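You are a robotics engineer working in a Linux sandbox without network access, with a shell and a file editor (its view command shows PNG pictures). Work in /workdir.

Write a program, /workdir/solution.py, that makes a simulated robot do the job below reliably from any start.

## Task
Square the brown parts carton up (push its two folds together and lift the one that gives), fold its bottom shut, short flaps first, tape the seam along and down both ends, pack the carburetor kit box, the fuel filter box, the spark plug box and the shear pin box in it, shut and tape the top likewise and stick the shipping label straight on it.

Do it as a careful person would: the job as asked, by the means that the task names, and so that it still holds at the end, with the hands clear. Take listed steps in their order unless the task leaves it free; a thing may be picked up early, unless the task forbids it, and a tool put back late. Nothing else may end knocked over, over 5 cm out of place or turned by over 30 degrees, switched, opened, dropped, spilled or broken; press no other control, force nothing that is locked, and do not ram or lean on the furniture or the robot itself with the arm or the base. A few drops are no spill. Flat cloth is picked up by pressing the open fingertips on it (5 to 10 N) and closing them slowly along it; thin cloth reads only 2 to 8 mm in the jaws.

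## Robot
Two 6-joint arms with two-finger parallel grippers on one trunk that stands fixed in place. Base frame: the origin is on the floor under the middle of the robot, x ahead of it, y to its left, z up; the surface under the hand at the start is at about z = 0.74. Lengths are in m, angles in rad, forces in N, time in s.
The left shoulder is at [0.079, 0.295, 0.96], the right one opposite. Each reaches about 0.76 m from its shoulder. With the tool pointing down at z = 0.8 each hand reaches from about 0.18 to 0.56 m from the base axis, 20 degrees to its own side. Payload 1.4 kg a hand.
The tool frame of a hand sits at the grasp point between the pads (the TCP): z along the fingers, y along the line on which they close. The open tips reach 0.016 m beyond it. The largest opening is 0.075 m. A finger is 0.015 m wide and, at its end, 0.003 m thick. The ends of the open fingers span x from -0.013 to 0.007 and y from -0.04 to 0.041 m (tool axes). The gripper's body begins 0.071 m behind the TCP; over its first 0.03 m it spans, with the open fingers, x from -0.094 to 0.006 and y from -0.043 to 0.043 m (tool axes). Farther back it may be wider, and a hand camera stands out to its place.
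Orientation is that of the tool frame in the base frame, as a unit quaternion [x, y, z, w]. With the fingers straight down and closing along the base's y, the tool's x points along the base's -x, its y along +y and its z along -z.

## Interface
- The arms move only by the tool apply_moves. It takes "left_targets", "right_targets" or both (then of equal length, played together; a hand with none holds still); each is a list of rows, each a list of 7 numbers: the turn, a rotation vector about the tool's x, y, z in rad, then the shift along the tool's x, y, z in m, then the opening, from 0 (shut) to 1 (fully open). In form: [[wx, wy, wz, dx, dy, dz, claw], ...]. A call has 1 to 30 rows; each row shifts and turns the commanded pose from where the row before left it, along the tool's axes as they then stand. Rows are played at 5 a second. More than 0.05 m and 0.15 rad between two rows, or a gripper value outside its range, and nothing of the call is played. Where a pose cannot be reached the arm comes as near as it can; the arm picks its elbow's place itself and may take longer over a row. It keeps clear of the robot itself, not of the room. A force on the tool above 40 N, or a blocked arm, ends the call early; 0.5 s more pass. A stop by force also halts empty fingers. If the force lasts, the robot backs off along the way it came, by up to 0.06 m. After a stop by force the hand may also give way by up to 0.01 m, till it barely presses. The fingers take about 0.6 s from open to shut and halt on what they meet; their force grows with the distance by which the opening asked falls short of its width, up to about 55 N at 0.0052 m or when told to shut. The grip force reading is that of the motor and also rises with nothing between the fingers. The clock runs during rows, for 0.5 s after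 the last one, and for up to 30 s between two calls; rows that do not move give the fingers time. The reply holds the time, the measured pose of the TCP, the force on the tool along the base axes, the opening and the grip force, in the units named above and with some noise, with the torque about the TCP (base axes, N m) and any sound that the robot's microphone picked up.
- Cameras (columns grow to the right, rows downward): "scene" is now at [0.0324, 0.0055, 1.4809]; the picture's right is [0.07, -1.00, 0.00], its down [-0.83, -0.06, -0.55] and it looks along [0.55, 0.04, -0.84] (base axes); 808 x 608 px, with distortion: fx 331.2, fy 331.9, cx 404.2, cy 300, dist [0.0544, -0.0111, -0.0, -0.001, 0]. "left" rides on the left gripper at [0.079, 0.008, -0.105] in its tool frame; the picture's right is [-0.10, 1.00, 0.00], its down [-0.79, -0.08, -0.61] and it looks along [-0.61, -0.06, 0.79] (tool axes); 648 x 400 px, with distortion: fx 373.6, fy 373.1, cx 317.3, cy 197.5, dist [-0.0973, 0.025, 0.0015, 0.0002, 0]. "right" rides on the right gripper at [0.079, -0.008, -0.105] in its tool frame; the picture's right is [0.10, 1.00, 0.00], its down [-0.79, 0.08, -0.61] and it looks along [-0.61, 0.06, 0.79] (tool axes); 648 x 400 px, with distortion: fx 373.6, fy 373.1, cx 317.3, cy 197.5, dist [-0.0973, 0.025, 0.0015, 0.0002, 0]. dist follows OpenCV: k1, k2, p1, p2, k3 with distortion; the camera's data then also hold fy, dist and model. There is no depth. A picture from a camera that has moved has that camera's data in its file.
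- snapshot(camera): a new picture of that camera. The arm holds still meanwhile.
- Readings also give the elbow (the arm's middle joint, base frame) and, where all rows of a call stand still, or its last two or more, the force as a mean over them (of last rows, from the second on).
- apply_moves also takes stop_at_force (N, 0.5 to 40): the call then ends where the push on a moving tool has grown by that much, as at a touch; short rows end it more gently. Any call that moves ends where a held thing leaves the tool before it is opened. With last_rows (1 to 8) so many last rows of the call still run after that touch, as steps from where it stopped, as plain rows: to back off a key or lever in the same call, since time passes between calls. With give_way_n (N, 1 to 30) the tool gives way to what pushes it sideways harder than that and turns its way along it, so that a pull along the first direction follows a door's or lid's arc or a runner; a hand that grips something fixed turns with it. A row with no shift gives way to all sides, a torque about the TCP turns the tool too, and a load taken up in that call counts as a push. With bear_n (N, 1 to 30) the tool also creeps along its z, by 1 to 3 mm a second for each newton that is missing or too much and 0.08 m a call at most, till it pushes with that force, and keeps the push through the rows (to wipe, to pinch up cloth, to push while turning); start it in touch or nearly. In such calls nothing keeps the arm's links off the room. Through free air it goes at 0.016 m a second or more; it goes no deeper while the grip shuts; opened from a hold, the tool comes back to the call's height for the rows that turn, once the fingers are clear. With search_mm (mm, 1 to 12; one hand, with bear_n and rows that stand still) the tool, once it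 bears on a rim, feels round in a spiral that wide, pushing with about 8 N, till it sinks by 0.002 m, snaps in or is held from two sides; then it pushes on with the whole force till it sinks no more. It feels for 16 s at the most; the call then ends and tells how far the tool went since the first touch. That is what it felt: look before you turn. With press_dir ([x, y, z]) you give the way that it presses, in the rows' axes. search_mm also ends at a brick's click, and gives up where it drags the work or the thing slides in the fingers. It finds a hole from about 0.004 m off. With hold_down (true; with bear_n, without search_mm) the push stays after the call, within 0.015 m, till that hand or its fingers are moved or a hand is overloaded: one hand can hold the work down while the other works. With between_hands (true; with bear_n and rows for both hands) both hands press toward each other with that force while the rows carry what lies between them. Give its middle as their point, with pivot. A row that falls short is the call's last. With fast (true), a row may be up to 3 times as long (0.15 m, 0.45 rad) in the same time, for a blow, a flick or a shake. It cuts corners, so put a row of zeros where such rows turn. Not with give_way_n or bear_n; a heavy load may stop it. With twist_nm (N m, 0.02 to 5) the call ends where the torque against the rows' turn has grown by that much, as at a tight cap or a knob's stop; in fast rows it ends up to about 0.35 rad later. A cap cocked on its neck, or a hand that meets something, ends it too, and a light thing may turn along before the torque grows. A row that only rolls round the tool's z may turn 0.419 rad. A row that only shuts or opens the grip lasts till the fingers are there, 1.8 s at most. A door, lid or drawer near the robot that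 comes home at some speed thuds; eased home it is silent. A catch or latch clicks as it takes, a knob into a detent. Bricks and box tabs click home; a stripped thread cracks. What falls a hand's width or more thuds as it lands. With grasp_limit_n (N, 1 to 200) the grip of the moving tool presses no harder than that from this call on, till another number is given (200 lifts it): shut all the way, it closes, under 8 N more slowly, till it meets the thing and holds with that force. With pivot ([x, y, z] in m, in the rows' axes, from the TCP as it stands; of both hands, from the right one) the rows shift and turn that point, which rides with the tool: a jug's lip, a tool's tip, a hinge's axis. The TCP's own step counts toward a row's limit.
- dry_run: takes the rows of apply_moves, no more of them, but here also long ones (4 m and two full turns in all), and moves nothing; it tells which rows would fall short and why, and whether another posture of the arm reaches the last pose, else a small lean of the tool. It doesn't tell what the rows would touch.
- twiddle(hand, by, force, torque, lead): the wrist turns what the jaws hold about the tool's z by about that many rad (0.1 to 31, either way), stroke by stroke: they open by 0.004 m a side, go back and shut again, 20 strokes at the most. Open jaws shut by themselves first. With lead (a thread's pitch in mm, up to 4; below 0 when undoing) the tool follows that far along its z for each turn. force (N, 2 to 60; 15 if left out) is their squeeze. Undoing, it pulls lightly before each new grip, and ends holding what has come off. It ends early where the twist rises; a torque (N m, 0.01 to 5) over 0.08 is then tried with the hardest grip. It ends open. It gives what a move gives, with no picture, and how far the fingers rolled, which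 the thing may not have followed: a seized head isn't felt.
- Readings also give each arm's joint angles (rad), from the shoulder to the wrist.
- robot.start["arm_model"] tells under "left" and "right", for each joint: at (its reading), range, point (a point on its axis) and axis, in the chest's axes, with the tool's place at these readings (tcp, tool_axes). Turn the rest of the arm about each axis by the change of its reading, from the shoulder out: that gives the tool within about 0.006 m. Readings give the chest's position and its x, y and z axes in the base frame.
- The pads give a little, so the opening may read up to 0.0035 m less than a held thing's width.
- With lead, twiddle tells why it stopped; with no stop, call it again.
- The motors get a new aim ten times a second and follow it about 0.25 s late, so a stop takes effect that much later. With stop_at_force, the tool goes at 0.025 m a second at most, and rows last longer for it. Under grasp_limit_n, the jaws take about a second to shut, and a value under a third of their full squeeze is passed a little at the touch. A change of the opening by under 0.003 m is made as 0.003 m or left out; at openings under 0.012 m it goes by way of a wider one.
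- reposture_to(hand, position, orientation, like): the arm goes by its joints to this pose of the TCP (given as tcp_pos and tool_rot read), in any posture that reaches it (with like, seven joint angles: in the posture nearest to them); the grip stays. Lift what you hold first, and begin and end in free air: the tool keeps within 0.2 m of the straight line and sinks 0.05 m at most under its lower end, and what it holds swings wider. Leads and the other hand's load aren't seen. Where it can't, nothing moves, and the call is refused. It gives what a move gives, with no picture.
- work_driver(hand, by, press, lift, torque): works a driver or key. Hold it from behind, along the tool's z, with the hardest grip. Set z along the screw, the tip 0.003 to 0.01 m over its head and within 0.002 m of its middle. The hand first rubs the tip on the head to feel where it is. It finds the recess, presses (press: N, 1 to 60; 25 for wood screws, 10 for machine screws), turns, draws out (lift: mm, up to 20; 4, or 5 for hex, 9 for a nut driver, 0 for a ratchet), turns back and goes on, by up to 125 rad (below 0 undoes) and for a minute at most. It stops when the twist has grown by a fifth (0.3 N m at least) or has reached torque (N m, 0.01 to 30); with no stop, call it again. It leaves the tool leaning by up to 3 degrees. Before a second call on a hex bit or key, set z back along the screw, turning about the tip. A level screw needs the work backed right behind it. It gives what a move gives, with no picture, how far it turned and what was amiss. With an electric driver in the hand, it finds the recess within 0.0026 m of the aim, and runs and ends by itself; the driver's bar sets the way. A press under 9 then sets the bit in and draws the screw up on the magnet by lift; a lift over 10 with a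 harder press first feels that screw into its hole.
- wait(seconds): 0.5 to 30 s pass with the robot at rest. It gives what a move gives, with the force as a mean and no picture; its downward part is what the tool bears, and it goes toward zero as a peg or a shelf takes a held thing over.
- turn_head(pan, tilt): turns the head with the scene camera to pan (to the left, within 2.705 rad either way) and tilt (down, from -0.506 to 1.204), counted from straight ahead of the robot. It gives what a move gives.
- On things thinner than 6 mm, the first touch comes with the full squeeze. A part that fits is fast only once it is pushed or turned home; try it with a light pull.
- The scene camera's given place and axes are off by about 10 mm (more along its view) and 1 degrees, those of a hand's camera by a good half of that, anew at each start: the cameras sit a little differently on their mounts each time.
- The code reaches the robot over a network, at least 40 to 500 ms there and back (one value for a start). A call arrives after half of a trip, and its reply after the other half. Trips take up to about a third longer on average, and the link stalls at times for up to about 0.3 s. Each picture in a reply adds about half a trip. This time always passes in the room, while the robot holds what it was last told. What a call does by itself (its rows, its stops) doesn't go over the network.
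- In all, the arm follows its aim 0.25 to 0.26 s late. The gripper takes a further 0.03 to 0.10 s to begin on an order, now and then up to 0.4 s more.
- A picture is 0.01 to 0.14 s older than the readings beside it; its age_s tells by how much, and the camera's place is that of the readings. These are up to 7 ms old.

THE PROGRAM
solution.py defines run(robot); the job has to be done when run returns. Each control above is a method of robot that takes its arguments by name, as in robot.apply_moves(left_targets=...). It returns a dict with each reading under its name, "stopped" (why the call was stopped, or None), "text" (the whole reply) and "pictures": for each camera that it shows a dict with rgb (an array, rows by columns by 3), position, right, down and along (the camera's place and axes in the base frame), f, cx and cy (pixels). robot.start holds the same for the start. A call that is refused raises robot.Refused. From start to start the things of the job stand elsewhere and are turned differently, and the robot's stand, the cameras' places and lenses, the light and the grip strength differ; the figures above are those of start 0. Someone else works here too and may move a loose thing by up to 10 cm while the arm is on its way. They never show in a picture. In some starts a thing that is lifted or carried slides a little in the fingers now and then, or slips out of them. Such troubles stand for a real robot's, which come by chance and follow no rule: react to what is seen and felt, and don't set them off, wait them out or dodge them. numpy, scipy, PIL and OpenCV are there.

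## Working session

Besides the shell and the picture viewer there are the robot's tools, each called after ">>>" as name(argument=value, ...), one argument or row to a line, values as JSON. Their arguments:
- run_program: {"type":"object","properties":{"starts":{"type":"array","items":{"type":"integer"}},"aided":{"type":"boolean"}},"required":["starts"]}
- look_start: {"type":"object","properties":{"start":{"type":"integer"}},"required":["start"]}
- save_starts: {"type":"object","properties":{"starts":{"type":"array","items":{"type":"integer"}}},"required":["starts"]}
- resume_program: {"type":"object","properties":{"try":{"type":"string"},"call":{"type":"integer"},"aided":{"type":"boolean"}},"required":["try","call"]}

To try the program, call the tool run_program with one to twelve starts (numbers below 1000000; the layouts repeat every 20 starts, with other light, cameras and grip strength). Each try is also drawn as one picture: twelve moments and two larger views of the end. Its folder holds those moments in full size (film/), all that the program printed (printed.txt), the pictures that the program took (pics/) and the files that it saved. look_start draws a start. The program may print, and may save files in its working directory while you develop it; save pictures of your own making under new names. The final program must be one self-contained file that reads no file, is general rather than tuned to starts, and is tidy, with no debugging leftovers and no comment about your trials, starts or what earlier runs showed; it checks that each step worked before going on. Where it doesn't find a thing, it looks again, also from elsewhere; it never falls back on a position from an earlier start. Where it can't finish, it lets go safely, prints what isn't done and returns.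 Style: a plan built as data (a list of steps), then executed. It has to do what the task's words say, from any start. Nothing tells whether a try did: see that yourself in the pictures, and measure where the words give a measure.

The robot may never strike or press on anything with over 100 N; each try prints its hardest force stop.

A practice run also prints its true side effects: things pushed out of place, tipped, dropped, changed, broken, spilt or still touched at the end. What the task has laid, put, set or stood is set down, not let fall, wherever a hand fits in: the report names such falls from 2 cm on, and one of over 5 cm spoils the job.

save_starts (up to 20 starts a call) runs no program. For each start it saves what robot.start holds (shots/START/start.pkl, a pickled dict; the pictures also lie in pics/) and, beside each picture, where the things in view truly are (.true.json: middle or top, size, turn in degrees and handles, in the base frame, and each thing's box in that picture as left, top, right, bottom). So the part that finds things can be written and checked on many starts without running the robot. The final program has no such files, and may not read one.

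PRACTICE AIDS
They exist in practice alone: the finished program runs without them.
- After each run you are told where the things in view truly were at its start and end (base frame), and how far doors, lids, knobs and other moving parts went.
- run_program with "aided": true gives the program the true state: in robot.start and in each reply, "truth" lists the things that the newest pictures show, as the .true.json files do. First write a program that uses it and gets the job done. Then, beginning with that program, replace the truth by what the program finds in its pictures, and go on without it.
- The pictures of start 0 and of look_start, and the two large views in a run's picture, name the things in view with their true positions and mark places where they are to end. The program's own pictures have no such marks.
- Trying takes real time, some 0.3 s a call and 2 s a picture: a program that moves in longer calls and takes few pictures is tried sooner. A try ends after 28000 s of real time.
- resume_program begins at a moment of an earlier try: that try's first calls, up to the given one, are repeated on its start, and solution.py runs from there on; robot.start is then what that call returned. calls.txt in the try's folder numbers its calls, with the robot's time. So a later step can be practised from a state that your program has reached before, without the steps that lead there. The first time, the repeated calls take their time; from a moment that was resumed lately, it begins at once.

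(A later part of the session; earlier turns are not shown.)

>>> run_program(
  starts=[0,1,3,6,7,9,10,12,14,16],
  aided=true,
)

```text
start 0: the program ran to its end; ended at 1641 s after 892 calls; force stops 0; side effects: none; picture: runs/082_start0/film.png
truly, at the start (base frame, m): brown parts carton middle [0.413, 0.027, 0.742], turned -75.0 degrees; carburetor kit box middle [0.301, 0.264, 0.757], turned 61.0 degrees; brown parts carton inside top [0.368, 0.015, 0.818], turned -75.0 degrees; fuel filter box middle [0.413, 0.206, 0.761], turned 171.0 degrees; spark plug box middle [0.573, 0.145, 0.753], turned 87.0 degrees; shear pin box middle [0.355, 0.4, 0.755], turned 145.0 degrees; shipping label middle [0.621, -0.263, 0.815], turned -75.0 degrees; brown parts carton back bottom flap middle [0.364, -0.142, 0.751], turned to 0.0 degrees (shut 90.0, open 0.0); brown parts carton front bottom flap middle [0.325, 0.003, 0.742], turned to 0.0 degrees (shut 90.0, open 0.0); brown parts carton left bottom flap middle [0.321, 0.033, 0.748], turned to 0.0 degrees (shut 90.0, open 0.0); brown parts carton back wall middle [0.452, -0.118, 0.751], turned to 178.0 degrees (shut 90.0, open 0.0); brown parts carton left wall middle [0.406, 0.056, 0.748], turned to 2.0 degrees (shut 90.0, open 0.0); brown parts carton back top flap middle [0.541, -0.094, 0.751], turned to 0.0 degrees (shut 90.0, open 0.0); brown parts carton left top flap middle [0.49, 0.079, 0.748], turned to 0.0 degrees (shut 90.0, open 0.0); brown parts carton front top flap middle [0.502, 0.05, 0.742], turned to 0.0 degrees (shut 90.0, open 0.0); red tape gun middle [0.379, -0.373, 0.769], turned -5.0 degrees
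truly, at the end (base frame, m): brown parts carton middle [0.479, 0.07, 0.795], turned -27.0 degrees; carburetor kit box middle [0.423, 0.05, 0.764], turned -24.0 degrees; brown parts carton inside top [0.444, 0.002, 0.748], turned -27.0 degrees; fuel filter box middle [0.386, -0.014, 0.768], turned 161.0 degrees; spark plug box middle [0.477, -0.057, 0.76], turned -30.0 degrees; shear pin box middle [0.509, 0.007, 0.762], turned 151.0 degrees; shipping label middle [0.621, -0.263, 0.815], turned -75.0 degrees; red tape gun middle [0.396, -0.427, 0.769], turned -96.0 degrees
truly, parts that move: brown parts carton back bottom flap turns from 90 (shut) to 0 (open) degrees: 0 at the start, -85.6 to 90.4 on the way, 90 at the end; brown parts carton front bottom flap turns from 90 (shut) to 0 (open) degrees: 0 at the start, 0 to 90.3 on the way, 90 at the end; brown parts carton left bottom flap turns from 90 (shut) to 0 (open) degrees: 0 at the start, 0 to 147.2 on the way, 89.7 at the end; brown parts carton back wall turns from 90 (shut) to 0 (open) degrees: 178 at the start, 45 to 178 on the way, 92.5 at the end; brown parts carton left wall turns from 90 (shut) to 0 (open) degrees: 2 at the start, 2 to 135 on the way, 87.5 at the end; brown parts carton back top flap turns from 90 (shut) to 0 (open) degrees: 0 at the start, -1.3 to 13.1 on the way, 1.5 at the end; brown parts carton left top flap turns from 90 (shut) to 0 (open) degrees: 0 at the start, -75.4 to 135.4 on the way, 81.9 at the end; brown parts carton front top flap turns from 90 (shut) to 0 (open) degrees: 0 at the start, -4.2 to 2.7 on the way, -1.5 at the end

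start 1: the program ran to its end; ended at 1718 s after 911 calls; force stops 0; side effects: none; picture: runs/082_start1/film.png
truly, at the start (base frame, m): brown parts carton middle [0.48, 0.015, 0.742], turned -90.0 degrees; carburetor kit box middle [0.596, 0.358, 0.757], turned -162.0 degrees; brown parts carton inside top [0.433, 0.015, 0.818], turned -90.0 degrees; fuel filter box middle [0.438, 0.406, 0.761], turned -26.0 degrees; spark plug box middle [0.59, 0.214, 0.753], turned -137.0 degrees; shear pin box middle [0.374, 0.302, 0.755], turned -178.0 degrees; shipping label middle [0.65, -0.305, 0.815], turned -90.0 degrees; brown parts carton back bottom flap middle [0.389, -0.135, 0.751], turned to 0.0 degrees (shut 90.0, open 0.0); brown parts carton front bottom flap middle [0.389, 0.015, 0.742], turned to 0.0 degrees (shut 90.0, open 0.0); brown parts carton left bottom flap middle [0.393, 0.045, 0.748], turned to 0.0 degrees (shut 90.0, open 0.0); brown parts carton back wall middle [0.48, -0.135, 0.751], turned to 178.0 degrees (shut 90.0, open 0.0); brown parts carton left wall middle [0.48, 0.045, 0.748], turned to 2.0 degrees (shut 90.0, open 0.0); brown parts carton back top flap middle [0.571, -0.135, 0.751], turned to 0.0 degrees (shut 90.0, open 0.0); brown parts carton front top flap middle [0.571, 0.015, 0.742], turned to 0.0 degrees (shut 90.0, open 0.0); brown parts carton left top flap middle [0.567, 0.045, 0.748], turned to 0.0 degrees (shut 90.0, open 0.0); red tape gun middle [0.489, -0.441, 0.769], turned 2.0 degrees
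truly, at the end (base frame, m): brown parts carton middle [0.457, 0.087, 0.795], turned -12.0 degrees; carburetor kit box middle [0.404, 0.054, 0.764], turned 171.0 degrees; fuel filter box middle [0.39, -0.017, 0.768], turned -12.0 degrees; spark plug box middle [0.485, -0.034, 0.76], turned 167.0 degrees; shear pin box middle [0.502, 0.033, 0.762], turned 168.0 degrees; shipping label middle [0.65, -0.305, 0.815], turned -90.0 degrees; red tape gun middle [0.493, -0.433, 0.769], turned -89.0 degrees
truly, parts that move: brown parts carton back bottom flap turns from 90 (shut) to 0 (open) degrees: 0 at the start, -82.6 to 90.3 on the way, 90 at the end; brown parts carton front bottom flap turns from 90 (shut) to 0 (open) degrees: 0 at the start, 0 to 90.3 on the way, 90 at the end; brown parts carton left bottom flap turns from 90 (shut) to 0 (open) degrees: 0 at the start, 0 to 145.9 on the way, 89.7 at the end; brown parts carton back wall turns from 90 (shut) to 0 (open) degrees: 178 at the start, 45 to 178 on the way, 92.5 at the end; brown parts carton left wall turns from 90 (shut) to 0 (open) degrees: 2 at the start, 2 to 135 on the way, 87.5 at the end; brown parts carton back top flap turns from 90 (shut) to 0 (open) degrees: 0 at the start, -1.4 to 11.6 on the way, 1.4 at the end; brown parts carton front top flap turns from 90 (shut) to 0 (open) degrees: 0 at the start, -4.7 to 3.4 on the way, -0.5 at the end; brown parts carton left top flap turns from 90 (shut) to 0 (open) degrees: 0 at the start, -75.8 to 135.4 on the way, 81.9 at the end

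start 3: the program ran to its end; ended at 589 s after 307 calls; force stops 0; side effects: none; picture: runs/082_start3/film.png
truly, at the start (base frame, m): brown parts carton middle [0.38, 0.039, 0.742], turned -104.0 degrees; carburetor kit box middle [0.379, 0.309, 0.757], turned 57.0 degrees; brown parts carton inside top [0.335, 0.051, 0.818], turned -104.0 degrees; fuel filter box middle [0.516, 0.23, 0.761], turned -168.0 degrees; spark plug box middle [0.216, 0.236, 0.753], turned -124.0 degrees; shear pin box middle [0.267, 0.447, 0.755], turned 1.0 degrees; shipping label middle [0.514, -0.214, 0.815], turned -105.0 degrees; brown parts carton back bottom flap middle [0.255, -0.084, 0.751], turned to 0.0 degrees (shut 90.0, open 0.0); brown parts carton front bottom flap middle [0.292, 0.062, 0.742], turned to 0.0 degrees (shut 90.0, open 0.0); brown parts carton left bottom flap middle [0.303, 0.09, 0.748], turned to 0.0 degrees (shut 90.0, open 0.0); brown parts carton back wall middle [0.343, -0.106, 0.751], turned to 178.0 degrees (shut 90.0, open 0.0); brown parts carton left wall middle [0.388, 0.068, 0.748], turned to 2.0 degrees (shut 90.0, open 0.0); brown parts carton back top flap middle [0.432, -0.129, 0.751], turned to 0.0 degrees (shut 90.0, open 0.0); brown parts carton front top flap middle [0.469, 0.016, 0.742], turned to 0.0 degrees (shut 90.0, open 0.0); brown parts carton left top flap middle [0.472, 0.047, 0.748], turned to 0.0 degrees (shut 90.0, open 0.0); label feeder middle [0.539, -0.221, 0.777], turned -105.0 degrees
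truly, at the end (base frame, m): fuel filter box middle [0.517, 0.274, 0.761], turned 179.0 degrees; shipping label middle [0.514, -0.214, 0.815], turned -105.0 degrees; red tape gun middle [0.352, -0.396, 0.769], turned -5.0 degrees
truly, parts that move: brown parts carton back bottom flap turns from 90 (shut) to 0 (open) degrees: 0 at the start, 0 to 0 on the way, 0 at the end; brown parts carton front bottom flap turns from 90 (shut) to 0 (open) degrees: 0 at the start, 0 to 0 on the way, 0 at the end; brown parts carton left bottom flap turns from 90 (shut) to 0 (open) degrees: 0 at the start, 0 to 0 on the way, 0 at the end; brown parts carton back wall turns from 90 (shut) to 0 (open) degrees: 178 at the start, 178 to 178 on the way, 178 at the end; brown parts carton left wall turns from 90 (shut) to 0 (open) degrees: 2 at the start, 2 to 2 on the way, 2 at the end; brown parts carton back top flap turns from 90 (shut) to 0 (open) degrees: 0 at the start, 0 to 0 on the way, 0 at the end; brown parts carton front top flap turns from 90 (shut) to 0 (open) degrees: 0 at the start, 0 to 0 on the way, 0 at the end; brown parts carton left top flap turns from 90 (shut) to 0 (open) degrees: 0 at the start, 0 to 0 on the way, 0 at the end

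start 6: the program ran to its end; ended at 113 s after 69 calls; force stops 0; side effects: none; picture: runs/082_start6/film.png
truly, at the start (base frame, m): carburetor kit box middle [0.629, 0.15, 0.757], turned 6.0 degrees; brown parts carton inside top [0.249, -0.147, 0.818], turned -104.0 degrees; fuel filter box middle [0.513, 0.075, 0.761], turned -151.0 degrees; spark plug box middle [0.345, 0.072, 0.753], turned -134.0 degrees; shear pin box middle [0.519, 0.231, 0.755], turned -135.0 degrees; shipping label middle [0.223, -0.471, 0.815], turned -147.0 degrees; brown parts carton front top flap middle [0.384, -0.181, 0.742], turned to 0.0 degrees (shut 90.0, open 0.0); brown parts carton left top flap middle [0.387, -0.151, 0.748], turned to 0.0 degrees (shut 90.0, open 0.0); brown parts carton back top flap middle [0.348, -0.326, 0.751], turned to 0.0 degrees (shut 90.0, open 0.0); brown parts carton back wall middle [0.259, -0.304, 0.751], turned to 178.0 degrees (shut 90.0, open 0.0); brown parts carton left wall middle [0.302, -0.129, 0.748], turned to 2.0 degrees (shut 90.0, open 0.0); brown parts carton front bottom flap middle [0.207, -0.137, 0.742], turned to 0.0 degrees (shut 90.0, open 0.0); brown parts carton left bottom flap middle [0.218, -0.108, 0.748], turned to 0.0 degrees (shut 90.0, open 0.0); brown parts carton back bottom flap middle [0.17, -0.282, 0.751], turned to 0.0 degrees (shut 90.0, open 0.0); label feeder middle [0.238, -0.493, 0.777], turned -147.0 degrees; carton leaflet middle [0.614, -0.409, 0.873], turned -137.0 degrees
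truly, at the end (base frame, m): carton leaflet middle [0.614, -0.409, 0.873], turned -137.0 degrees
truly, parts that move: brown parts carton front top flap turns from 90 (shut) to 0 (open) degrees: 0 at the start, 0 to 0 on the way, 0 at the end; brown parts carton left top flap turns from 90 (shut) to 0 (open) degrees: 0 at the start, 0 to 0 on the way, 0 at the end; brown parts carton back top flap turns from 90 (shut) to 0 (open) degrees: 0 at the start, 0 to 0 on the way, 0 at the end; brown parts carton back wall turns from 90 (shut) to 0 (open) degrees: 178 at the start, 178 to 178 on the way, 178 at the end; brown parts carton left wall turns from 90 (shut) to 0 (open) degrees: 2 at the start, 2 to 2 on the way, 2 at the end; brown parts carton front bottom flap turns from 90 (shut) to 0 (open) degrees: 0 at the start, 0 to 0 on the way, 0 at the end; brown parts carton left bottom flap turns from 90 (shut) to 0 (open) degrees: 0 at the start, 0 to 0 on the way, 0 at the end; brown parts carton back bottom flap turns from 90 (shut) to 0 (open) degrees: 0 at the start, 0 to 0 on the way, 0 at the end

start 7: the program ran to its end; ended at 667 s after 380 calls; force stops 0; side effects: none; picture: runs/082_start7/film.png
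truly, at the start (base frame, m): brown parts carton middle [0.458, -0.125, 0.742], turned -104.0 degrees; carburetor kit box middle [0.542, 0.147, 0.757], turned -168.0 degrees; brown parts carton inside top [0.413, -0.114, 0.818], turned -104.0 degrees; fuel filter box middle [0.665, -0.044, 0.761], turned -176.0 degrees; spark plug box middle [0.385, 0.133, 0.753], turned -159.0 degrees; shear pin box middle [0.52, 0.288, 0.755], turned 14.0 degrees; shipping label middle [0.706, -0.412, 0.815], turned -69.0 degrees; brown parts carton back bottom flap middle [0.334, -0.248, 0.751], turned to 0.0 degrees (shut 90.0, open 0.0); brown parts carton front bottom flap middle [0.37, -0.103, 0.742], turned to 0.0 degrees (shut 90.0, open 0.0); brown parts carton left bottom flap middle [0.381, -0.075, 0.748], turned to 0.0 degrees (shut 90.0, open 0.0); brown parts carton back wall middle [0.422, -0.27, 0.751], turned to 178.0 degrees (shut 90.0, open 0.0); brown parts carton left wall middle [0.466, -0.096, 0.748], turned to 2.0 degrees (shut 90.0, open 0.0); brown parts carton back top flap middle [0.511, -0.293, 0.751], turned to 0.0 degrees (shut 90.0, open 0.0); brown parts carton front top flap middle [0.547, -0.147, 0.742], turned to 0.0 degrees (shut 90.0, open 0.0); brown parts carton left top flap middle [0.551, -0.117, 0.748], turned to 0.0 degrees (shut 90.0, open 0.0)
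truly, at the end (base frame, m): brown parts carton middle [0.46, 0.021, 0.869], turned 148.0 degrees; carburetor kit box middle [0.429, 0.387, 0.757], turned -150.0 degrees; fuel filter box middle [0.665, -0.044, 0.761], turned -176.0 degrees; spark plug box middle [0.336, 0.476, 0.753], turned -148.0 degrees; shear pin box middle [0.52, 0.288, 0.755], turned 14.0 degrees; shipping label middle [0.706, -0.412, 0.815], turned -69.0 degrees; red tape gun middle [0.514, -0.515, 0.769], turned -97.0 degrees
truly, parts that move: brown parts carton back bottom flap turns from 90 (shut) to 0 (open) degrees: 0 at the start, -67.8 to 90.3 on the way, 53.1 at the end; brown parts carton front bottom flap turns from 90 (shut) to 0 (open) degrees: 0 at the start, 0 to 90.3 on the way, 53 at the end; brown parts carton left bottom flap turns from 90 (shut) to 0 (open) degrees: 0 at the start, -0.2 to 148.1 on the way, 88.8 at the end; brown parts carton back wall turns from 90 (shut) to 0 (open) degrees: 178 at the start, 45 to 178 on the way, 92.6 at the end; brown parts carton left wall turns from 90 (shut) to 0 (open) degrees: 2 at the start, 2 to 135 on the way, 87.4 at the end; brown parts carton back top flap turns from 90 (shut) to 0 (open) degrees: 0 at the start, -1.5 to 11.7 on the way, 0.2 at the end; brown parts carton front top flap turns from 90 (shut) to 0 (open) degrees: 0 at the start, -7.5 to 4.2 on the way, 0.3 at the end; brown parts carton left top flap turns from 90 (shut) to 0 (open) degrees: 0 at the start, -0.2 to 0 on the way, -0.2 at the end

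start 9: the program ran to its end; ended at 1697 s after 914 calls; force stops 0; side effects: none; picture: runs/082_start9/film.png
truly, at the start (base frame, m): brown parts carton middle [0.348, -0.061, 0.742], turned -62.0 degrees; carburetor kit box middle [0.454, 0.253, 0.757], turned -48.0 degrees; brown parts carton inside top [0.307, -0.084, 0.818], turned -62.0 degrees; fuel filter box middle [0.443, 0.149, 0.761], turned -173.0 degrees; spark plug box middle [0.263, 0.163, 0.753], turned -167.0 degrees; shear pin box middle [0.296, 0.345, 0.755], turned 51.0 degrees; shipping label middle [0.609, -0.359, 0.815], turned -93.0 degrees; brown parts carton left bottom flap middle [0.257, -0.076, 0.748], turned to 0.0 degrees (shut 90.0, open 0.0); brown parts carton front bottom flap middle [0.268, -0.105, 0.742], turned to 0.0 degrees (shut 90.0, open 0.0); brown parts carton left wall middle [0.334, -0.035, 0.748], turned to 2.0 degrees (shut 90.0, open 0.0); brown parts carton back bottom flap middle [0.339, -0.237, 0.751], turned to 0.0 degrees (shut 90.0, open 0.0); brown parts carton back wall middle [0.42, -0.193, 0.751], turned to 178.0 degrees (shut 90.0, open 0.0); brown parts carton left top flap middle [0.411, 0.007, 0.748], turned to 0.0 degrees (shut 90.0, open 0.0); brown parts carton front top flap middle [0.429, -0.018, 0.742], turned to 0.0 degrees (shut 90.0, open 0.0); brown parts carton back top flap middle [0.5, -0.15, 0.751], turned to 0.0 degrees (shut 90.0, open 0.0); label feeder middle [0.635, -0.36, 0.777], turned -93.0 degrees
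truly, at the end (base frame, m): brown parts carton middle [0.414, 0.101, 0.795], turned -17.0 degrees; carburetor kit box middle [0.353, 0.067, 0.764], turned -16.0 degrees; fuel filter box middle [0.33, 0.004, 0.768], turned 162.0 degrees; spark plug box middle [0.42, -0.026, 0.76], turned 162.0 degrees; shear pin box middle [0.445, 0.039, 0.762], turned -19.0 degrees; shipping label middle [0.609, -0.359, 0.815], turned -93.0 degrees; red tape gun middle [0.43, -0.486, 0.769], turned -92.0 degrees
truly, parts that move: brown parts carton left bottom flap turns from 90 (shut) to 0 (open) degrees: 0 at the start, 0 to 149.9 on the way, 89.7 at the end; brown parts carton front bottom flap turns from 90 (shut) to 0 (open) degrees: 0 at the start, -1.7 to 90.3 on the way, 90 at the end; brown parts carton left wall turns from 90 (shut) to 0 (open) degrees: 2 at the start, 2 to 135 on the way, 87.7 at the end; brown parts carton back bottom flap turns from 90 (shut) to 0 (open) degrees: 0 at the start, -55.1 to 90.4 on the way, 90 at the end; brown parts carton back wall turns from 90 (shut) to 0 (open) degrees: 178 at the start, 45 to 178 on the way, 92.3 at the end; brown parts carton left top flap turns from 90 (shut) to 0 (open) degrees: 0 at the start, -75.3 to 134 on the way, 80.8 at the end; brown parts carton front top flap turns from 90 (shut) to 0 (open) degrees: 0 at the start, -3 to 3.7 on the way, -1.5 at the end; brown parts carton back top flap turns from 90 (shut) to 0 (open) degrees: 0 at the start, -2.3 to 15.2 on the way, 2.4 at the end

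start 10: the program ran to its end; ended at 1782 s after 973 calls; force stops 0; side effects: none; picture: runs/082_start10/film.png
truly, at the start (base frame, m): brown parts carton middle [0.272, -0.085, 0.742], turned -78.0 degrees; carburetor kit box middle [0.481, 0.024, 0.757], turned 22.0 degrees; brown parts carton inside top [0.226, -0.094, 0.818], turned -78.0 degrees; fuel filter box middle [0.421, 0.347, 0.761], turned 62.0 degrees; spark plug box middle [0.3, 0.142, 0.753], turned -81.0 degrees; shear pin box middle [0.273, 0.265, 0.755], turned -81.0 degrees; shipping label middle [0.565, -0.389, 0.815], turned -80.0 degrees; brown parts carton back top flap middle [0.392, -0.213, 0.751], turned to 0.0 degrees (shut 90.0, open 0.0); brown parts carton back wall middle [0.303, -0.231, 0.751], turned to 178.0 degrees (shut 90.0, open 0.0); brown parts carton front top flap middle [0.361, -0.066, 0.742], turned to 0.0 degrees (shut 90.0, open 0.0); brown parts carton left top flap middle [0.351, -0.037, 0.748], turned to 0.0 degrees (shut 90.0, open 0.0); brown parts carton back bottom flap middle [0.213, -0.25, 0.751], turned to 0.0 degrees (shut 90.0, open 0.0); brown parts carton left wall middle [0.266, -0.055, 0.748], turned to 2.0 degrees (shut 90.0, open 0.0); brown parts carton front bottom flap middle [0.183, -0.104, 0.742], turned to 0.0 degrees (shut 90.0, open 0.0); brown parts carton left bottom flap middle [0.18, -0.073, 0.748], turned to 0.0 degrees (shut 90.0, open 0.0); red tape gun middle [0.328, -0.419, 0.769], turned -6.0 degrees
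truly, at the end (base frame, m): brown parts carton middle [0.465, 0.086, 0.795], turned -15.0 degrees; carburetor kit box middle [0.417, 0.051, 0.764], turned -12.0 degrees; fuel filter box middle [0.395, -0.015, 0.768], turned -15.0 degrees; spark plug box middle [0.49, -0.038, 0.76], turned -15.0 degrees; shear pin box middle [0.507, 0.029, 0.762], turned -14.0 degrees; shipping label middle [0.565, -0.389, 0.815], turned -80.0 degrees; red tape gun middle [0.344, -0.43, 0.769], turned -116.0 degrees; label feeder middle [0.591, -0.384, 0.777], turned -80.0 degrees
truly, parts that move: brown parts carton back top flap turns from 90 (shut) to 0 (open) degrees: 0 at the start, -0.6 to 11.7 on the way, 2.7 at the end; brown parts carton back wall turns from 90 (shut) to 0 (open) degrees: 178 at the start, 45 to 178 on the way, 92.5 at the end; brown parts carton front top flap turns from 90 (shut) to 0 (open) degrees: 0 at the start, -5.9 to 3.1 on the way, 0.9 at the end; brown parts carton left top flap turns from 90 (shut) to 0 (open) degrees: 0 at the start, -65.7 to 135.3 on the way, 81.9 at the end; brown parts carton back bottom flap turns from 90 (shut) to 0 (open) degrees: 0 at the start, -82.7 to 90.3 on the way, 90 at the end; brown parts carton left wall turns from 90 (shut) to 0 (open) degrees: 2 at the start, 2 to 135 on the way, 87.5 at the end; brown parts carton front bottom flap turns from 90 (shut) to 0 (open) degrees: 0 at the start, 0 to 90.3 on the way, 90 at the end; brown parts carton left bottom flap turns from 90 (shut) to 0 (open) degrees: 0 at the start, 0 to 147.3 on the way, 89.7 at the end

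start 12: the program ran to its end; ended at 1629 s after 896 calls; force stops 0; side effects: none; picture: runs/082_start12/film.png
truly, at the start (base frame, m): brown parts carton middle [0.422, 0.019, 0.742], turned -82.0 degrees; carburetor kit box middle [0.422, 0.247, 0.757], turned -101.0 degrees; brown parts carton inside top [0.375, 0.012, 0.818], turned -82.0 degrees; fuel filter box middle [0.404, 0.355, 0.761], turned 0.0 degrees; spark plug box middle [0.221, 0.347, 0.753], turned -162.0 degrees; shear pin box middle [0.278, 0.185, 0.755], turned 44.0 degrees; shipping label middle [0.392, -0.353, 0.815], turned -91.0 degrees; brown parts carton back bottom flap middle [0.352, -0.142, 0.751], turned to 0.0 degrees (shut 90.0, open 0.0); brown parts carton front bottom flap middle [0.331, 0.006, 0.742], turned to 0.0 degrees (shut 90.0, open 0.0); brown parts carton back wall middle [0.443, -0.13, 0.751], turned to 178.0 degrees (shut 90.0, open 0.0); brown parts carton left bottom flap middle [0.331, 0.036, 0.748], turned to 0.0 degrees (shut 90.0, open 0.0); brown parts carton left wall middle [0.418, 0.049, 0.748], turned to 2.0 degrees (shut 90.0, open 0.0); brown parts carton back top flap middle [0.533, -0.117, 0.751], turned to 0.0 degrees (shut 90.0, open 0.0); brown parts carton front top flap middle [0.512, 0.031, 0.742], turned to 0.0 degrees (shut 90.0, open 0.0); brown parts carton left top flap middle [0.504, 0.061, 0.748], turned to 0.0 degrees (shut 90.0, open 0.0); label feeder middle [0.418, -0.353, 0.777], turned -91.0 degrees
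truly, at the end (base frame, m): brown parts carton middle [0.471, 0.061, 0.795], turned -35.0 degrees; carburetor kit box middle [0.412, 0.048, 0.764], turned 148.0 degrees; fuel filter box middle [0.366, -0.007, 0.768], turned -30.0 degrees; spark plug box middle [0.449, -0.058, 0.76], turned 144.0 degrees; shear pin box middle [0.492, -0.007, 0.762], turned -36.0 degrees; shipping label middle [0.392, -0.353, 0.815], turned -91.0 degrees; red tape gun middle [0.382, -0.593, 0.769], turned -134.0 degrees; label feeder middle [0.418, -0.353, 0.777], turned -91.0 degrees
truly, parts that move: brown parts carton back bottom flap turns from 90 (shut) to 0 (open) degrees: 0 at the start, -85.8 to 90.3 on the way, 90 at the end; brown parts carton front bottom flap turns from 90 (shut) to 0 (open) degrees: 0 at the start, -2.2 to 90.3 on the way, 90 at the end; brown parts carton back wall turns from 90 (shut) to 0 (open) degrees: 178 at the start, 45 to 178 on the way, 92.5 at the end; brown parts carton left bottom flap turns from 90 (shut) to 0 (open) degrees: 0 at the start, 0 to 148.7 on the way, 89.7 at the end; brown parts carton left wall turns from 90 (shut) to 0 (open) degrees: 2 at the start, 2 to 135 on the way, 87.5 at the end; brown parts carton back top flap turns from 90 (shut) to 0 (open) degrees: 0 at the start, -1.2 to 8.9 on the way, 1.5 at the end; brown parts carton front top flap turns from 90 (shut) to 0 (open) degrees: 0 at the start, -2.4 to 2.9 on the way, -1.5 at the end; brown parts carton left top flap turns from 90 (shut) to 0 (open) degrees: 0 at the start, -66.5 to 135.4 on the way, 81.9 at the end

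start 14: the program ran to its end; ended at 1528 s after 774 calls; force stops 0; side effects: none; picture: runs/082_start14/film.png
truly, at the start (base frame, m): brown parts carton middle [0.248, 0.019, 0.742], turned -87.0 degrees; carburetor kit box middle [0.417, 0.276, 0.757], turned -2.0 degrees; brown parts carton inside top [0.201, 0.016, 0.818], turned -87.0 degrees; fuel filter box middle [0.386, 0.189, 0.761], turned 143.0 degrees; spark plug box middle [0.242, 0.265, 0.753], turned -20.0 degrees; shear pin box middle [0.244, 0.393, 0.755], turned -167.0 degrees; shipping label middle [0.518, -0.277, 0.815], turned -79.0 degrees; brown parts carton back wall middle [0.257, -0.131, 0.751], turned to 178.0 degrees (shut 90.0, open 0.0); brown parts carton back top flap middle [0.348, -0.125, 0.751], turned to 0.0 degrees (shut 90.0, open 0.0); brown parts carton left wall middle [0.246, 0.049, 0.748], turned to 2.0 degrees (shut 90.0, open 0.0); brown parts carton front top flap middle [0.339, 0.024, 0.742], turned to 0.0 degrees (shut 90.0, open 0.0); brown parts carton left top flap middle [0.333, 0.054, 0.748], turned to 0.0 degrees (shut 90.0, open 0.0); brown parts carton back bottom flap middle [0.166, -0.136, 0.751], turned to 0.0 degrees (shut 90.0, open 0.0); brown parts carton left bottom flap middle [0.159, 0.044, 0.748], turned to 0.0 degrees (shut 90.0, open 0.0); carton leaflet middle [0.656, 0.142, 0.873], turned -93.0 degrees; label feeder middle [0.543, -0.272, 0.777], turned -79.0 degrees
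truly, at the end (base frame, m): brown parts carton middle [0.452, 0.098, 0.795], turned -7.0 degrees; carburetor kit box middle [0.409, 0.057, 0.764], turned -4.0 degrees; fuel filter box middle [0.394, -0.012, 0.768], turned 172.0 degrees; spark plug box middle [0.491, -0.02, 0.76], turned -5.0 degrees; shear pin box middle [0.501, 0.046, 0.762], turned 174.0 degrees; shipping label middle [0.518, -0.277, 0.815], turned -79.0 degrees; red tape gun middle [0.343, -0.414, 0.769], turned -88.0 degrees
truly, parts that move: brown parts carton back wall turns from 90 (shut) to 0 (open) degrees: 178 at the start, 45 to 178 on the way, 92.5 at the end; brown parts carton back top flap turns from 90 (shut) to 0 (open) degrees: 0 at the start, -0.6 to 10.5 on the way, 1.5 at the end; brown parts carton left wall turns from 90 (shut) to 0 (open) degrees: 2 at the start, 2 to 135 on the way, 87.5 at the end; brown parts carton front top flap turns from 90 (shut) to 0 (open) degrees: 0 at the start, -3.1 to 3 on the way, 0.5 at the end; brown parts carton left top flap turns from 90 (shut) to 0 (open) degrees: 0 at the start, -69.3 to 135.3 on the way, 81.9 at the end; brown parts carton back bottom flap turns from 90 (shut) to 0 (open) degrees: 0 at the start, -47.4 to 90.3 on the way, 90 at the end; brown parts carton left bottom flap turns from 90 (shut) to 0 (open) degrees: 0 at the start, 0 to 149.9 on the way, 89.7 at the end; brown parts carton front bottom flap turns from 90 (shut) to 0 (open) degrees: 0 at the start, -4.2 to 90.3 on the way, 90 at the end

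start 16: the program ran to its end; ended at 1011 s after 545 calls; force stops 0; side effects: none; picture: runs/082_start16/film.png
truly, at the start (base frame, m): brown parts carton middle [0.33, 0.015, 0.742], turned -90.0 degrees; carburetor kit box middle [0.411, 0.402, 0.757], turned -75.0 degrees; brown parts carton inside top [0.283, 0.015, 0.818], turned -90.0 degrees; fuel filter box middle [0.4, 0.277, 0.761], turned -153.0 degrees; spark plug box middle [0.368, 0.169, 0.753], turned 2.0 degrees; shear pin box middle [0.245, 0.395, 0.755], turned 153.0 degrees; shipping label middle [0.5, -0.305, 0.815], turned -90.0 degrees; brown parts carton back bottom flap middle [0.239, -0.135, 0.751], turned to 0.0 degrees (shut 90.0, open 0.0); brown parts carton front bottom flap middle [0.239, 0.015, 0.742], turned to 0.0 degrees (shut 90.0, open 0.0); brown parts carton back wall middle [0.33, -0.135, 0.751], turned to 178.0 degrees (shut 90.0, open 0.0); brown parts carton left bottom flap middle [0.243, 0.045, 0.748], turned to 0.0 degrees (shut 90.0, open 0.0); brown parts carton left wall middle [0.33, 0.045, 0.748], turned to 2.0 degrees (shut 90.0, open 0.0); brown parts carton back top flap middle [0.421, -0.135, 0.751], turned to 0.0 degrees (shut 90.0, open 0.0); brown parts carton front top flap middle [0.421, 0.015, 0.742], turned to 0.0 degrees (shut 90.0, open 0.0); brown parts carton left top flap middle [0.417, 0.045, 0.748], turned to 0.0 degrees (shut 90.0, open 0.0); label feeder middle [0.526, -0.305, 0.777], turned -90.0 degrees
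truly, at the end (base frame, m): brown parts carton middle [0.393, 0.101, 0.869], turned 144.0 degrees; carburetor kit box middle [0.411, 0.402, 0.757], turned -75.0 degrees; spark plug box middle [0.295, 0.519, 0.753], turned 0.0 degrees; shipping label middle [0.5, -0.305, 0.815], turned -90.0 degrees; red tape gun middle [0.304, -0.447, 0.769], turned -108.0 degrees; label feeder middle [0.526, -0.305, 0.777], turned -90.0 degrees
truly, parts that move: brown parts carton back bottom flap turns from 90 (shut) to 0 (open) degrees: 0 at the start, -67.8 to 90.4 on the way, 47.6 at the end; brown parts carton front bottom flap turns from 90 (shut) to 0 (open) degrees: 0 at the start, 0 to 55.1 on the way, 24.1 at the end; brown parts carton back wall turns from 90 (shut) to 0 (open) degrees: 178 at the start, 45 to 178 on the way, 90.8 at the end; brown parts carton left bottom flap turns from 90 (shut) to 0 (open) degrees: 0 at the start, 0 to 148.5 on the way, 88.9 at the end; brown parts carton left wall turns from 90 (shut) to 0 (open) degrees: 2 at the start, 2 to 135 on the way, 89.2 at the end; brown parts carton back top flap turns from 90 (shut) to 0 (open) degrees: 0 at the start, -1.7 to 8.8 on the way, 0.2 at the end; brown parts carton front top flap turns from 90 (shut) to 0 (open) degrees: 0 at the start, -6.4 to 2.9 on the way, 0.5 at the end; brown parts carton left top flap turns from 90 (shut) to 0 (open) degrees: 0 at the start, -0.2 to 0 on the way, -0.2 at the end
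```

```bash
cd /workdir && dev/st 082 150
```

```text
082_start0 #246 7 'a long flap is not creased') @fold_long_flaps:1662
    #278 7 'a long flap is not creased') @fold_long_flaps:1662
    #680 22 'a long flap is not creased') @fold_long_flaps:1662
    #748 22 'a long flap is not creased') @fold_long_flaps:1662
    #816 22 'a long flap is not creased') @fold_long_flaps:1662
    #885 22 'a long flap is not creased') @fold_long_flaps:1662
    END FAIL 22 t 1641 real 1792
082_start1 #202 7 'a long flap is not creased') @fold_long_flaps:1662
    #235 7 'a long flap is not creased') @fold_long_flaps:1662
    #507 17 'the left hand falls short of its goal') @travel:665<travel:1180<pack:2198
    #697 22 'a long flap is not creased') @fold_long_flaps:1662
    #766 22 'a long flap is not creased') @fold_long_flaps:1662
    #834 22 'a long flap is not creased') @fold_long_flaps:1662
    #904 22 'a long flap is not creased') @fold_long_flaps:1662
    END FAIL 22 t 1718 real 1872
082_start3 #67 1 'the spark plug box is not where it was') @see_box:2081<grip_box:2096<move_box:2142<clear_work_area:215
    #162 2 'the flat carton cannot be brought within reach') @place_flat:1367<raise_flap:1386
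    #208 2 'the flat carton cannot be brought within reach') @place_flat:1367<raise_flap:1386
    #254 2 'the flat carton cannot be brought within reach') @place_flat:1367<raise_flap:1386
    #300 2 'the flat carton cannot be brought within reach') @place_flat:1367<raise_flap:1386
    END FAIL 2 t 589 real 562
082_start6 FAIL 0 TypeError("unsupported operand type(s) for +: 'NoneType' and 'float'") @point:941<block:948<gaps:83<mycall:104
    END FAIL 0 TypeError("unsupported operand type(s) for +: 'NoneType' and 'float'") t 113 real 123
082_start7 #235 7 'a long flap is not creased') @fold_long_flaps:1662
    #267 7 'a long flap is not creased') @fold_long_flaps:1662
    #343 9 'the tape gun has been moved') @confirm:1218<grip_gun:1702<take_gun:1905
    #353 9 'the tape gun has been moved') @confirm:1218<grip_gun:1702<take_gun:1905
    #363 9 'the tape gun has been moved') @confirm:1218<grip_gun:1702<take_gun:1905
    #373 9 'the tape gun has been moved') @confirm:1218<grip_gun:1702<take_gun:1905
    END FAIL 9 t 667 real 759
082_start9 #259 7 'a long flap is not creased') @fold_long_flaps:1662
    #291 7 'a long flap is not creased') @fold_long_flaps:1662
    #707 22 'a long flap is not creased') @fold_long_flaps:1662
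    #774 22 'a long flap is not creased') @fold_long_flaps:1662
    #841 22 'a long flap is not creased') @fold_long_flaps:1662
    #907 22 'a long flap is not creased') @fold_long_flaps:1662
    END FAIL 22 t 1697 real 1844
082_start10 #262 7 'a long flap is not creased') @fold_long_flaps:1662
    #295 7 'a long flap is not creased') @fold_long_flaps:1662
    #392 10 'the tape does not take on the far end') @start:1835<tape:1912
    #620 18 'the fuel filter box is not where it was') @see_box:2081<grip_box:2098<pack:2187
    #769 22 'a long flap is not creased') @fold_long_flaps:1662
    #835 22 'a long flap is not creased') @fold_long_flaps:1662
    #901 22 'a long flap is not creased') @fold_long_flaps:1662
    #966 22 'a long flap is not creased') @fold_long_flaps:1662
    END FAIL 22 t 1782 real 1939
082_start12 #222 7 'a long flap is not creased') @fold_long_flaps:1662
    #254 7 'a long flap is not creased') @fold_long_flaps:1662
    #683 22 'a long flap is not creased') @fold_long_flaps:1662
    #752 22 'a long flap is not creased') @fold_long_flaps:1662
    #820 22 'a long flap is not creased') @fold_long_flaps:1662
    #889 22 'a long flap is not creased') @fold_long_flaps:1662
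    END FAIL 22 t 1629 real 1815
082_start14 #242 7 'a long flap is not creased') @fold_long_flaps:1662
    #674 22 'a long flap is not creased') @fold_long_flaps:1662
    #739 22 'the carton does not stand as it should') @see_carton:1236<fold_long_flaps:1661
    #746 21 'the carton does not stand as it should') @see_carton:1236<keep_in_place:1987<fold_short_flaps:1592
    #753 21 'the carton does not stand as it should') @see_carton:1236<keep_in_place:1987<fold_short_flaps:1592
    #760 21 'the carton does not stand as it should') @see_carton:1236<keep_in_place:1987<fold_short_flaps:1592
    #767 21 'the carton does not stand as it should') @see_carton:1236<keep_in_place:1987<fold_short_flaps:1592
    END FAIL 21 t 1528 real 1622
082_start16 #70 1 'the fuel filter box is not where it was') @see_box:2081<grip_box:2098<move_box:2142<clear_work_area:215
    #249 7 'a long flap is not creased') @fold_long_flaps:1662
    #282 7 'a long flap is not creased') @fold_long_flaps:1662
    #314 7 'a long flap is not creased') @fold_long_flaps:1662
    #412 10 'the tape does not take on the far end') @start:1835<tape:1912
    #462 10 'the tape does not take on the far end') @start:1835<tape:1912
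    #502 10 '(stopped in row 5 (right hand): the held thing left the tool; the commanded pose is now the measured one)') @travel:665<start:1821<tape:1912
    #532 10 '(stopped in row 1 (left hand): the held thing left the tool; the commanded pose is now the measured one)') @roll:1802<start:1831<tape:1912
    END FAIL 10 t 1010 real 1147
```

```bash
cd /workdir && dev/lg 082_start0 7 8 170 | head -75
```

```text
### 082_start0
== 7 fold the long bottom flaps (call 217, t 363)
#218 look scene >carton [402,-28] -31.8 -3.1 [95.1,94.0,3.4,-24.2] 97 (err [-5,-4] -1 true 88,88,0,-23)
#219 L 430,89,1044 e-2,2,2 o12
#220 R 297,-131,1040 e0,0,-1 o0
#221 L 428,81,961 e1,2,6 o0 R 305,-119,972 e1,0,3 o0
#222 L 414,60,950 e2,2,-3 o0 R 314,-96,971 e-4,-1,-1 o0 | C[406,-25,869]y149t90 >felt [-27.0] [55] ((5 0)) [0,0,0]
#223 L 403,52,953 e9,11,-7 o0 R 327,-85,984 e-5,-5,-7 o0 | C[399,-33,871]y153t89 fbf3 lw87 bbf0 >felt [-8.3] [62] ((5 0)) [-72,-225,0]
#224 L 406,51,954 e4,8,-6 o0 R 335,-70,980 e-7,-2,-3 o0 | C[400,-31,869]y152t90 bbf15 >felt [8.0] [59] ((5 -8)) [1156,502,0]
#225 L 409,52,953 e-1,4,-6 o0 R 342,-59,971 e-7,-2,2 o0 | C[401,-30,869]y151t90 bbf28 >felt [23.2] [54] ((5 -12)) [2.1,1.4,0.0]
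#226 L 414,55,952 e-3,1,-5 o0 R 348,-48,966 e-6,0,9 o0 | C[403,-26,869]y151t90 bbf37 ftf3 lw88 >felt [36.6] [55] ((5 -10)) [2.7,2.0,0.0] >felt [36.6] [55] ((5 -10)) [0,0,
#227 L 409,56,951 e7,6,-4 o0 R 352,-41,957 e-3,2,16 o0 | C[403,-27,869]y151t90 bbf50 ftf2 rbf89 >felt [49.1] [55] ((5 -11)) [-66,330,0]
#228 L 411,56,952 e1,3,-4 o0 R 356,-35,950 e0,5,21 o0 | bbf61 >felt [60.0] [56] ((5 -10)) [507,608,0]
#229 L 413,58,951 e-3,0,-3 o0 R 357,-31,941 e3,8,26 o0 | bbf71 fbf0 ftf0 >felt [69.9] [56] ((5 -11)) [836,785,0]
#230 L 415,61,949 e-6,-1,-4 o0 R 358,-30,930 e6,10,28 o0 | C[402,-28,869]y151t90 bbf82 lbf89 rbf90 >felt [80.9] [55] ((5 -12)) [958,779,0]
#231 L 417,61,950 e-5,-1,-3 o0 R 359,-30,924 e8,11,28 o0 | bbf88 btf2 lbf90 >felt [87.1] [54] ((5 -12)) [812,382,0]
#232 look scene
#233 L 423,79,955 e-3,0,1 o0 R 358,-30,922 e11,16,38 o0 | bbf90
#234 L 414,60,975 e0,2,-2 o0 >felt [-1.6] [53] ((6 10)) [0,0,0]
#235 L 396,39,981 e11,12,-7 o0 R 365,-26,923 e0,10,25 o0 | C[397,-36,870]y151t91 btf6 fbf9 >felt [23.6] [64] ((6 13)) [0,0,0]
#236 L 391,32,970 e17,14,8 o0 R 365,-27,922 e6,10,28 o0 | C[395,-40,868]y151t90 btf12 fbf14 >felt [35.6] [59] ((6 4)) [-888,-527,0]
#237 L 392,31,956 e19,15,9 o0 R 363,-29,921 e12,11,31 o0 | C[394,-43,868]y151t91 btf13 fbf16 >felt [45.6] [48] ((6 1)) [-1.7,-0.8,0.0]
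#238 L 380,24,943 e11,12,6 o0 R 359,-31,916 e12,9,27 o0 | C[385,-58,869]y156t90 fbf9 lw87 rbf92 btf0 >felt [65.5] [51] ((6 9)) [-2.2,-1.0,0.0]
#239 L 381,25,922 e12,12,9 o0 R 359,-32,916 e16,10,29 o0 | btf4 fbf5 ftf-2 >felt [89.8] [45] ((6 14)) [-2.3,-0.8,0.0]
#240 L 377,32,893 e0,2,6 o0 R 359,-32,916 e12,15,32 o0 | C[384,-58,869]y156t90 fbf4
#241 wait | C[385,-58,869]y156t90
#242 look scene | btf0
#243 L 406,49,1033 e-2,0,1 o0 R 337,-66,1025 e1,1,-6 o0 | C[382,-61,869]y156t90 bbf53 btf2 ftf0
#244 L 261,499,1032 e1,0,1 o75
#245 R 264,-502,1030 e3,-2,0 o75
#246 look scene >carton [380,-58] -19.5 -6.4 [97.7,96.0,29.7,45.2] 87 (err [-2,3] 4 true 92,90,4,53)
print: Trying to fold the long bottom flaps: a long flap is not creased.
TROUBLE 7 Trouble('a long flap is not creased')
@ fold_long_flaps:1662 < carry_out:2441
#247 look scene
#248 L 261,499,1112 e0,-1,1 o75
#249 R 263,-501,1108 e0,1,-2 o75
#250 L 260,501,1031 e0,1,1 o75
#251 R 260,-500,1030 e0,0,0 o75
== 7 fold the long bottom flaps (call 254, t 428)
#255 look scene >carton [380,-58] -19.8 -6.4 [97.1,95.0,27.6,43.9] 87 (err [-2,3] 4 true 92,90,4,53)
#256 L 381,62,1043 e-4,0,1 o0 | btf0
#257 R 307,-154,1042 e-1,-1,0 o0 | btf2
#258 L 382,52,959 e0,0,5 o0 R 311,-150,970 e1,-1,1 o0
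#259 L 373,29,952 e-1,1,-2 o0 R 318,-121,975 e-2,0,-2 o0 >felt [-1.3] [53] ((5 0)) [0,0,0]
#260 L 359,15,958 e-1,4,-5 o0 R 328,-103,980 e-2,0,-2 o0 | C[372,-67,869]y162t90 >felt [18.4] [61] ((5 2)) [91,-79,0]
#261 L 369,19,957 e-6,0,-4 o0 R 334,-89,966 e-1,0,3 o0 >felt [37.5] [56] ((5 -4)) [1.8,1.5,0.0] >felt [37.5] [56] ((5 -4)) [0,0,0]
#262 L 368,20,957 e-1,-2,-1 o0 R 337,-78,953 e-1,2,8 o0 | C[372,-66,869]y162t90 bbf62 lbf88 lw88 rbf89 btf0 >felt [55.8] [55] ((5 -5)) [584,1153,0]
#263 L 374,28,952 e-3,-2,-1 o0 R 339,-73,937 e0,3,12 o0 | bbf77 >felt [73.7] [53] ((5 -5)) [1.2,2.2,0.0]
#264 L 378,33,950 e-2,-2,-1 o0 R 339,-71,922 e2,6,17 o0 | C[372,-65,869]y162t90 bbf90 lbf90 rbf90 >felt [89.4] [53] ((5 -3)) [1.1,2.3,0.0]
#265 look scene
#266 L 379,52,953 e-3,0,-1 o0 R 339,-71,922 e5,12,32 o0
#267 L 370,30,970 e-3,1,-7 o0 >felt [-859] [49] ((6 10)) [0,0,0]
#268 L 357,4,986 e3,11,-7 o0 R 344,-66,922 e-2,6,22 o0 | C[372,-68,869]y162t90 btf3 fbf11 >felt [24.0] [70] ((6 17)) [0,0,0]
#269 L 347,-7,960 e1,9,-2 o0 R 345,-68,916 e3,7,19 o0 | C[366,-84,869]y167t90 btf2 fbf8 lw87 >felt [47.4] [57] ((6 3)) [-602,-617,0]
#270 L 348,-5,933 e4,14,1 o0 R 345,-70,916 e9,9,22 o0 | C[366,-86,869]y167t90 btf3 fbf7 >felt [73.7] [42] ((6 2)) [-1240,-948,0]
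#271 L 348,-7,914 e5,11,11 o0 R 344,-72,915 e13,9,23 o0 | C[365,-90,869]y167t90 btf6 fbf4 ftf-3 >felt [100.4] [43] ((6 17)) [-1.9,-1.1,0.0]
#272 L 348,-8,915 e3,-5,27 o1 R 344,-73,915 e8,12,26 o0 | C[364,-90,869]y167t90 ftf-4
#274 look scene
#275 L 368,19,1026 e-2,0,-5 o0 R 323,-110,1024 e-1,1,-7 o0 | C[356,-95,869]y166t90 bbf53 btf0 ftf0
#276 L 262,501,1031 e2,1,1 o74
#277 R 261,-499,1026 e1,1,-3 o75 | fbf0 lw0
#278 look scene >carton [351,-98] -13.7 -3.1 [95.8,96.0,7.4,51.0] 96 (err [-5,-3] 0 true 90,90,4,53)
print: Trying to fold the long bottom flaps: a long flap is not creased.
TROUBLE 7 Trouble('a long flap is not creased')
@ fold_long_flaps:1662 < carry_out:2441
#279 look scene
#280 L 260,501,1112 e-1,0,1 o74
#281 R 261,-498,1105 e0,1,-1 o75 | lbf0 rbf0
#282 L 259,501,1031 e-1,1,2 o74
#283 R 261,-500,1030 e1,0,0 o75 | lbf90 rbf90
== 7 fold the long bottom flaps (call 286, t 487)
#287 look scene >carton [351,-98] -13.7 -3.8 [97.1,97.7,6.9,52.1] 96 (err [-5,-3] 0 true 90,90,4,53)
#288 L 341,24,1041 e-3,3,-1 o18 | fbf4 lw87
#289 R 292,-202,1041 e1,-1,0 o0
```

```bash
cd /workdir && awk '/^def long_folds/,/^# ----/' runs/081_start0/core_used.py 2>/dev/null | head -60 || true; ls runs/081_start*/core_used.py | head -3; awk '/^def fold_long_flaps/,/^# ----/' runs/081_start16/core_used.py | head -60; dev/lg 081_start16 7 8 150 | head -34
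```

```text
runs/081_start11/core_used.py
runs/081_start13/core_used.py
runs/081_start15/core_used.py
def fold_long_flaps(job):
    """Press the long flaps shut, one after the other, until they are creased."""
    body, carton = job.body, job.see_carton()
    left = Fold(body.left, carton.point(-.02, .079, -.004), -carton.across,
                {0: (-94, 52, -7), 90: (-94, 44, -42)}, 0, .058, 6, 1)
    right = Fold(body.right, carton.point(-.02, -.079, -.004), carton.across,
                 {0: (carton.bearing + 90, 45, 90)}, 1, .053, 5, -1, NAIL)
    splay = min(carton.flaps[3], 0)
    job.travel(left.arm, left.beside(-.035, .12, 0))
    job.travel(right.arm, right.beside(.07 * sin(splay) - .035, .12, 0))
    backstop = left.beside(0, .032, 0)
    body.move({left.arm: [backstop.shifted(carton.across * .025)], right.arm: [right.beside(.05 * sin(splay) - .03, .047, 0)]})
    body.move({left.arm: [backstop], right.arm: [right.goal(splay)]}, step=.012)
    if not turn_flaps(body, [right], 30, backstop, most=9, tries=8):
        raise Trouble('the long flap catches on the short ones')
    turn_flaps(body, [right], 87, backstop)
    body.look()  #DEV
    pin = right.goal(90, -8 * Z)
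    body.move({left.arm: [backstop.shifted(carton.across * .012), left.goal(-12), left.goal(0)], right.arm: [pin]}, step=.012)
    turn_flaps(body, [left], 87, pin)
    body.move({left.arm: [left.goal(90, -8 * Z)], right.arm: [right.goal(90, -8 * Z)]}, step=.012)
    body.wait(10)
    body.look()  #DEV
    body.move({fold.arm: [fold.goal(60), fold.goal(30), fold.beside(.01, .11, 30)] for fold in (left, right)}, step=.02)
    job.park()
    if job.see_carton([90, 90, 53, 53]).flaps[2:].min() < 30:
        raise Trouble('a long flap is not creased')


# ---------------------------------------------------------------------------------------------
### 081_start16
== 7 fold the long bottom flaps (call 206, t 358)
#207 look scene >carton [412,-43] -33.4 -5.0 [99.7,98.6,2.6,-23.3] 97 (err [-10,-11] -1 true 95,95,0,-23)
#208 L 454,66,1045 e-4,2,3 o8
#209 R 305,-176,1014 e2,-3,-1 o75
#210 L 454,57,956 e1,3,1 o0 R 312,-164,943 e2,-2,1 o75
#211 L 439,36,950 e0,2,-3 o0 R 323,-137,940 e-3,0,-3 o75 | C[420,-36,869]y148t90 lbf93 rbf94 >felt [-26.4] [50] ((5 -10)) [0,0,0]
#212 L 430,27,952 e11,12,-7 o0 R 336,-126,953 e-6,-6,-11 o75 | C[414,-48,873]y151t87 fbf4 rbf90 bbf0 >felt [-6.9] [60] ((5 -7)) [10,-214,0]
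#213 L 433,26,953 e6,7,-7 o0 R 340,-115,946 e-8,-5,-7 o75 | C[416,-44,869]y149t90 bbf13 lbf90 rbf88 >felt [6.5] [51] ((5 -14)) [1167,608,0]
#214 L 436,29,951 e2,4,-6 o0 R 346,-106,940 e-6,-3,-4 o75 | C[417,-40,869]y148t90 bbf22 >felt [20.2] [48] ((5 -12)) [1.9,1.5,0.0]
#215 L 440,33,950 e1,4,-7 o0 R 352,-99,936 e-3,-3,1 o75 | C[420,-36,869]y148t90 bbf27 ftf2 lbf88 lw88 >felt [32.0] [48] ((5 -7)) [2.3,2.2,0.0] >felt [
#216 L 438,33,951 e14,13,-7 o0 R 358,-90,930 e-1,0,6 o75 | bbf41 >felt [45.7] [50] ((5 -2)) [-152,142,0]
#217 L 437,35,951 e10,11,-6 o0 R 361,-84,923 e2,2,15 o75 | C[419,-36,869]y148t90 bbf53 rbf89 ftf0 >felt [56.9] [52] ((5 1)) [-44,220,0]
#218 L 437,34,952 e5,8,-4 o0 R 364,-79,915 e6,6,20 o75 | bbf65 >felt [67.2] [53] ((5 2)) [265,104,0]
#219 L 438,34,952 e1,5,-4 o0 R 366,-76,908 e9,10,27 o75 | bbf74 >felt [75.3] [53] ((5 2)) [551,56,0]
#220 L 439,34,953 e-1,3,-3 o0 R 367,-74,901 e12,13,29 o75 | bbf83 fbf3 lbf89 rbf90 >felt [82.8] [54] ((5 2)) [683,49,0]
#221 L 441,35,953 e-1,3,-2 o0 R 367,-74,900 e14,15,30 o75 | bbf85 fbf2 >felt [83.8] [54] ((5 1)) [652,14,0]
#222 L 441,35,952 e0,3,-3 o0 R 367,-74,897 e17,17,32 o75 | C[418,-36,869]y148t90 bbf90 lbf90 fbf0 >felt [87.8] [54] ((6 -1)) [381,-151,0]
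#223 look scene
#224 L 439,36,975 e0,2,-4 o0 R 366,-74,897 e25,24,44 o75 >felt [-1.9] [53] ((6 10)) [0,0,0]
#225 L 426,20,981 e17,19,-10 o0 R 367,-74,896 e7,12,27 o75 | C[417,-38,869]y148t90 btf2 fbf14 >felt [17.9] [62] ((6 15)) [82,-181,0]
#226 L 417,6,979 e19,15,6 o0 R 367,-74,896 e8,13,28 o75 | C[418,-38,869]y148t90 btf3 fbf27 >felt [31.7] [67] ((6 11)) [47,-355,0]
#227 L 411,-3,973 e16,8,19 o0 R 367,-74,896 e11,16,31 o75 | C[417,-38,869]y148t90 fbf38 >felt [41.9] [69] ((6 2)) [38,-529,0]
#228 L 407,-10,965 e11,-2,28 o0 R 368,-75,896 e16,19,36 o75 | C[418,-38,869]y148t90 fbf49 >felt [51.3] [69] ((6 -9)) [6,-676,0]
#229 L 405,-13,955 e6,-10,33 o0 R 368,-74,897 e23,24,41 o75 | fbf59 >felt [59.9] [67] ((6 -20)) [-138,-778,0]
#230 L 404,-15,945 e2,-16,35 o0 R 368,-75,897 e27,27,45 o75 | fbf69 >felt [68.5] [65] ((6 -25)) [-231,-923,0]
#231 L 404,-15,937 e0,-19,36 o0 R 368,-75,897 e31,29,48 o75 | C[417,-38,869]y148t90 fbf78 >felt [75.3] [62] ((6 -25)) [-396,-1004,0]
#232 L 403,-17,927 e-3,-21,33 o0 R 368,-74,897 e34,31,50 o75 | fbf89 >felt [85.5] [62] ((6 -25)) [-535,-1086,0]
#233 L 404,-17,926 e5,-20,38 o0 R 367,-74,897 e26,25,44 o75 | fbf90
#235 look scene
#236 L 429,27,1034 e-5,1,1 o0 R 342,-113,997 e-1,-1,-8 o75 | C[418,-38,869]y148t90 bbf53 btf2 fbf53 lbf89 rbf89
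#237 L 258,499,1029 e-2,0,-1 o75
#238 R 264,-500,1025 e4,0,-5 o75
#239 look scene >carton [409,-49] -32.5 -3.5 [95.3,95.8,57.9,49.3] 95 (err [-8,-12] 0 true 89,89,53,53)
```

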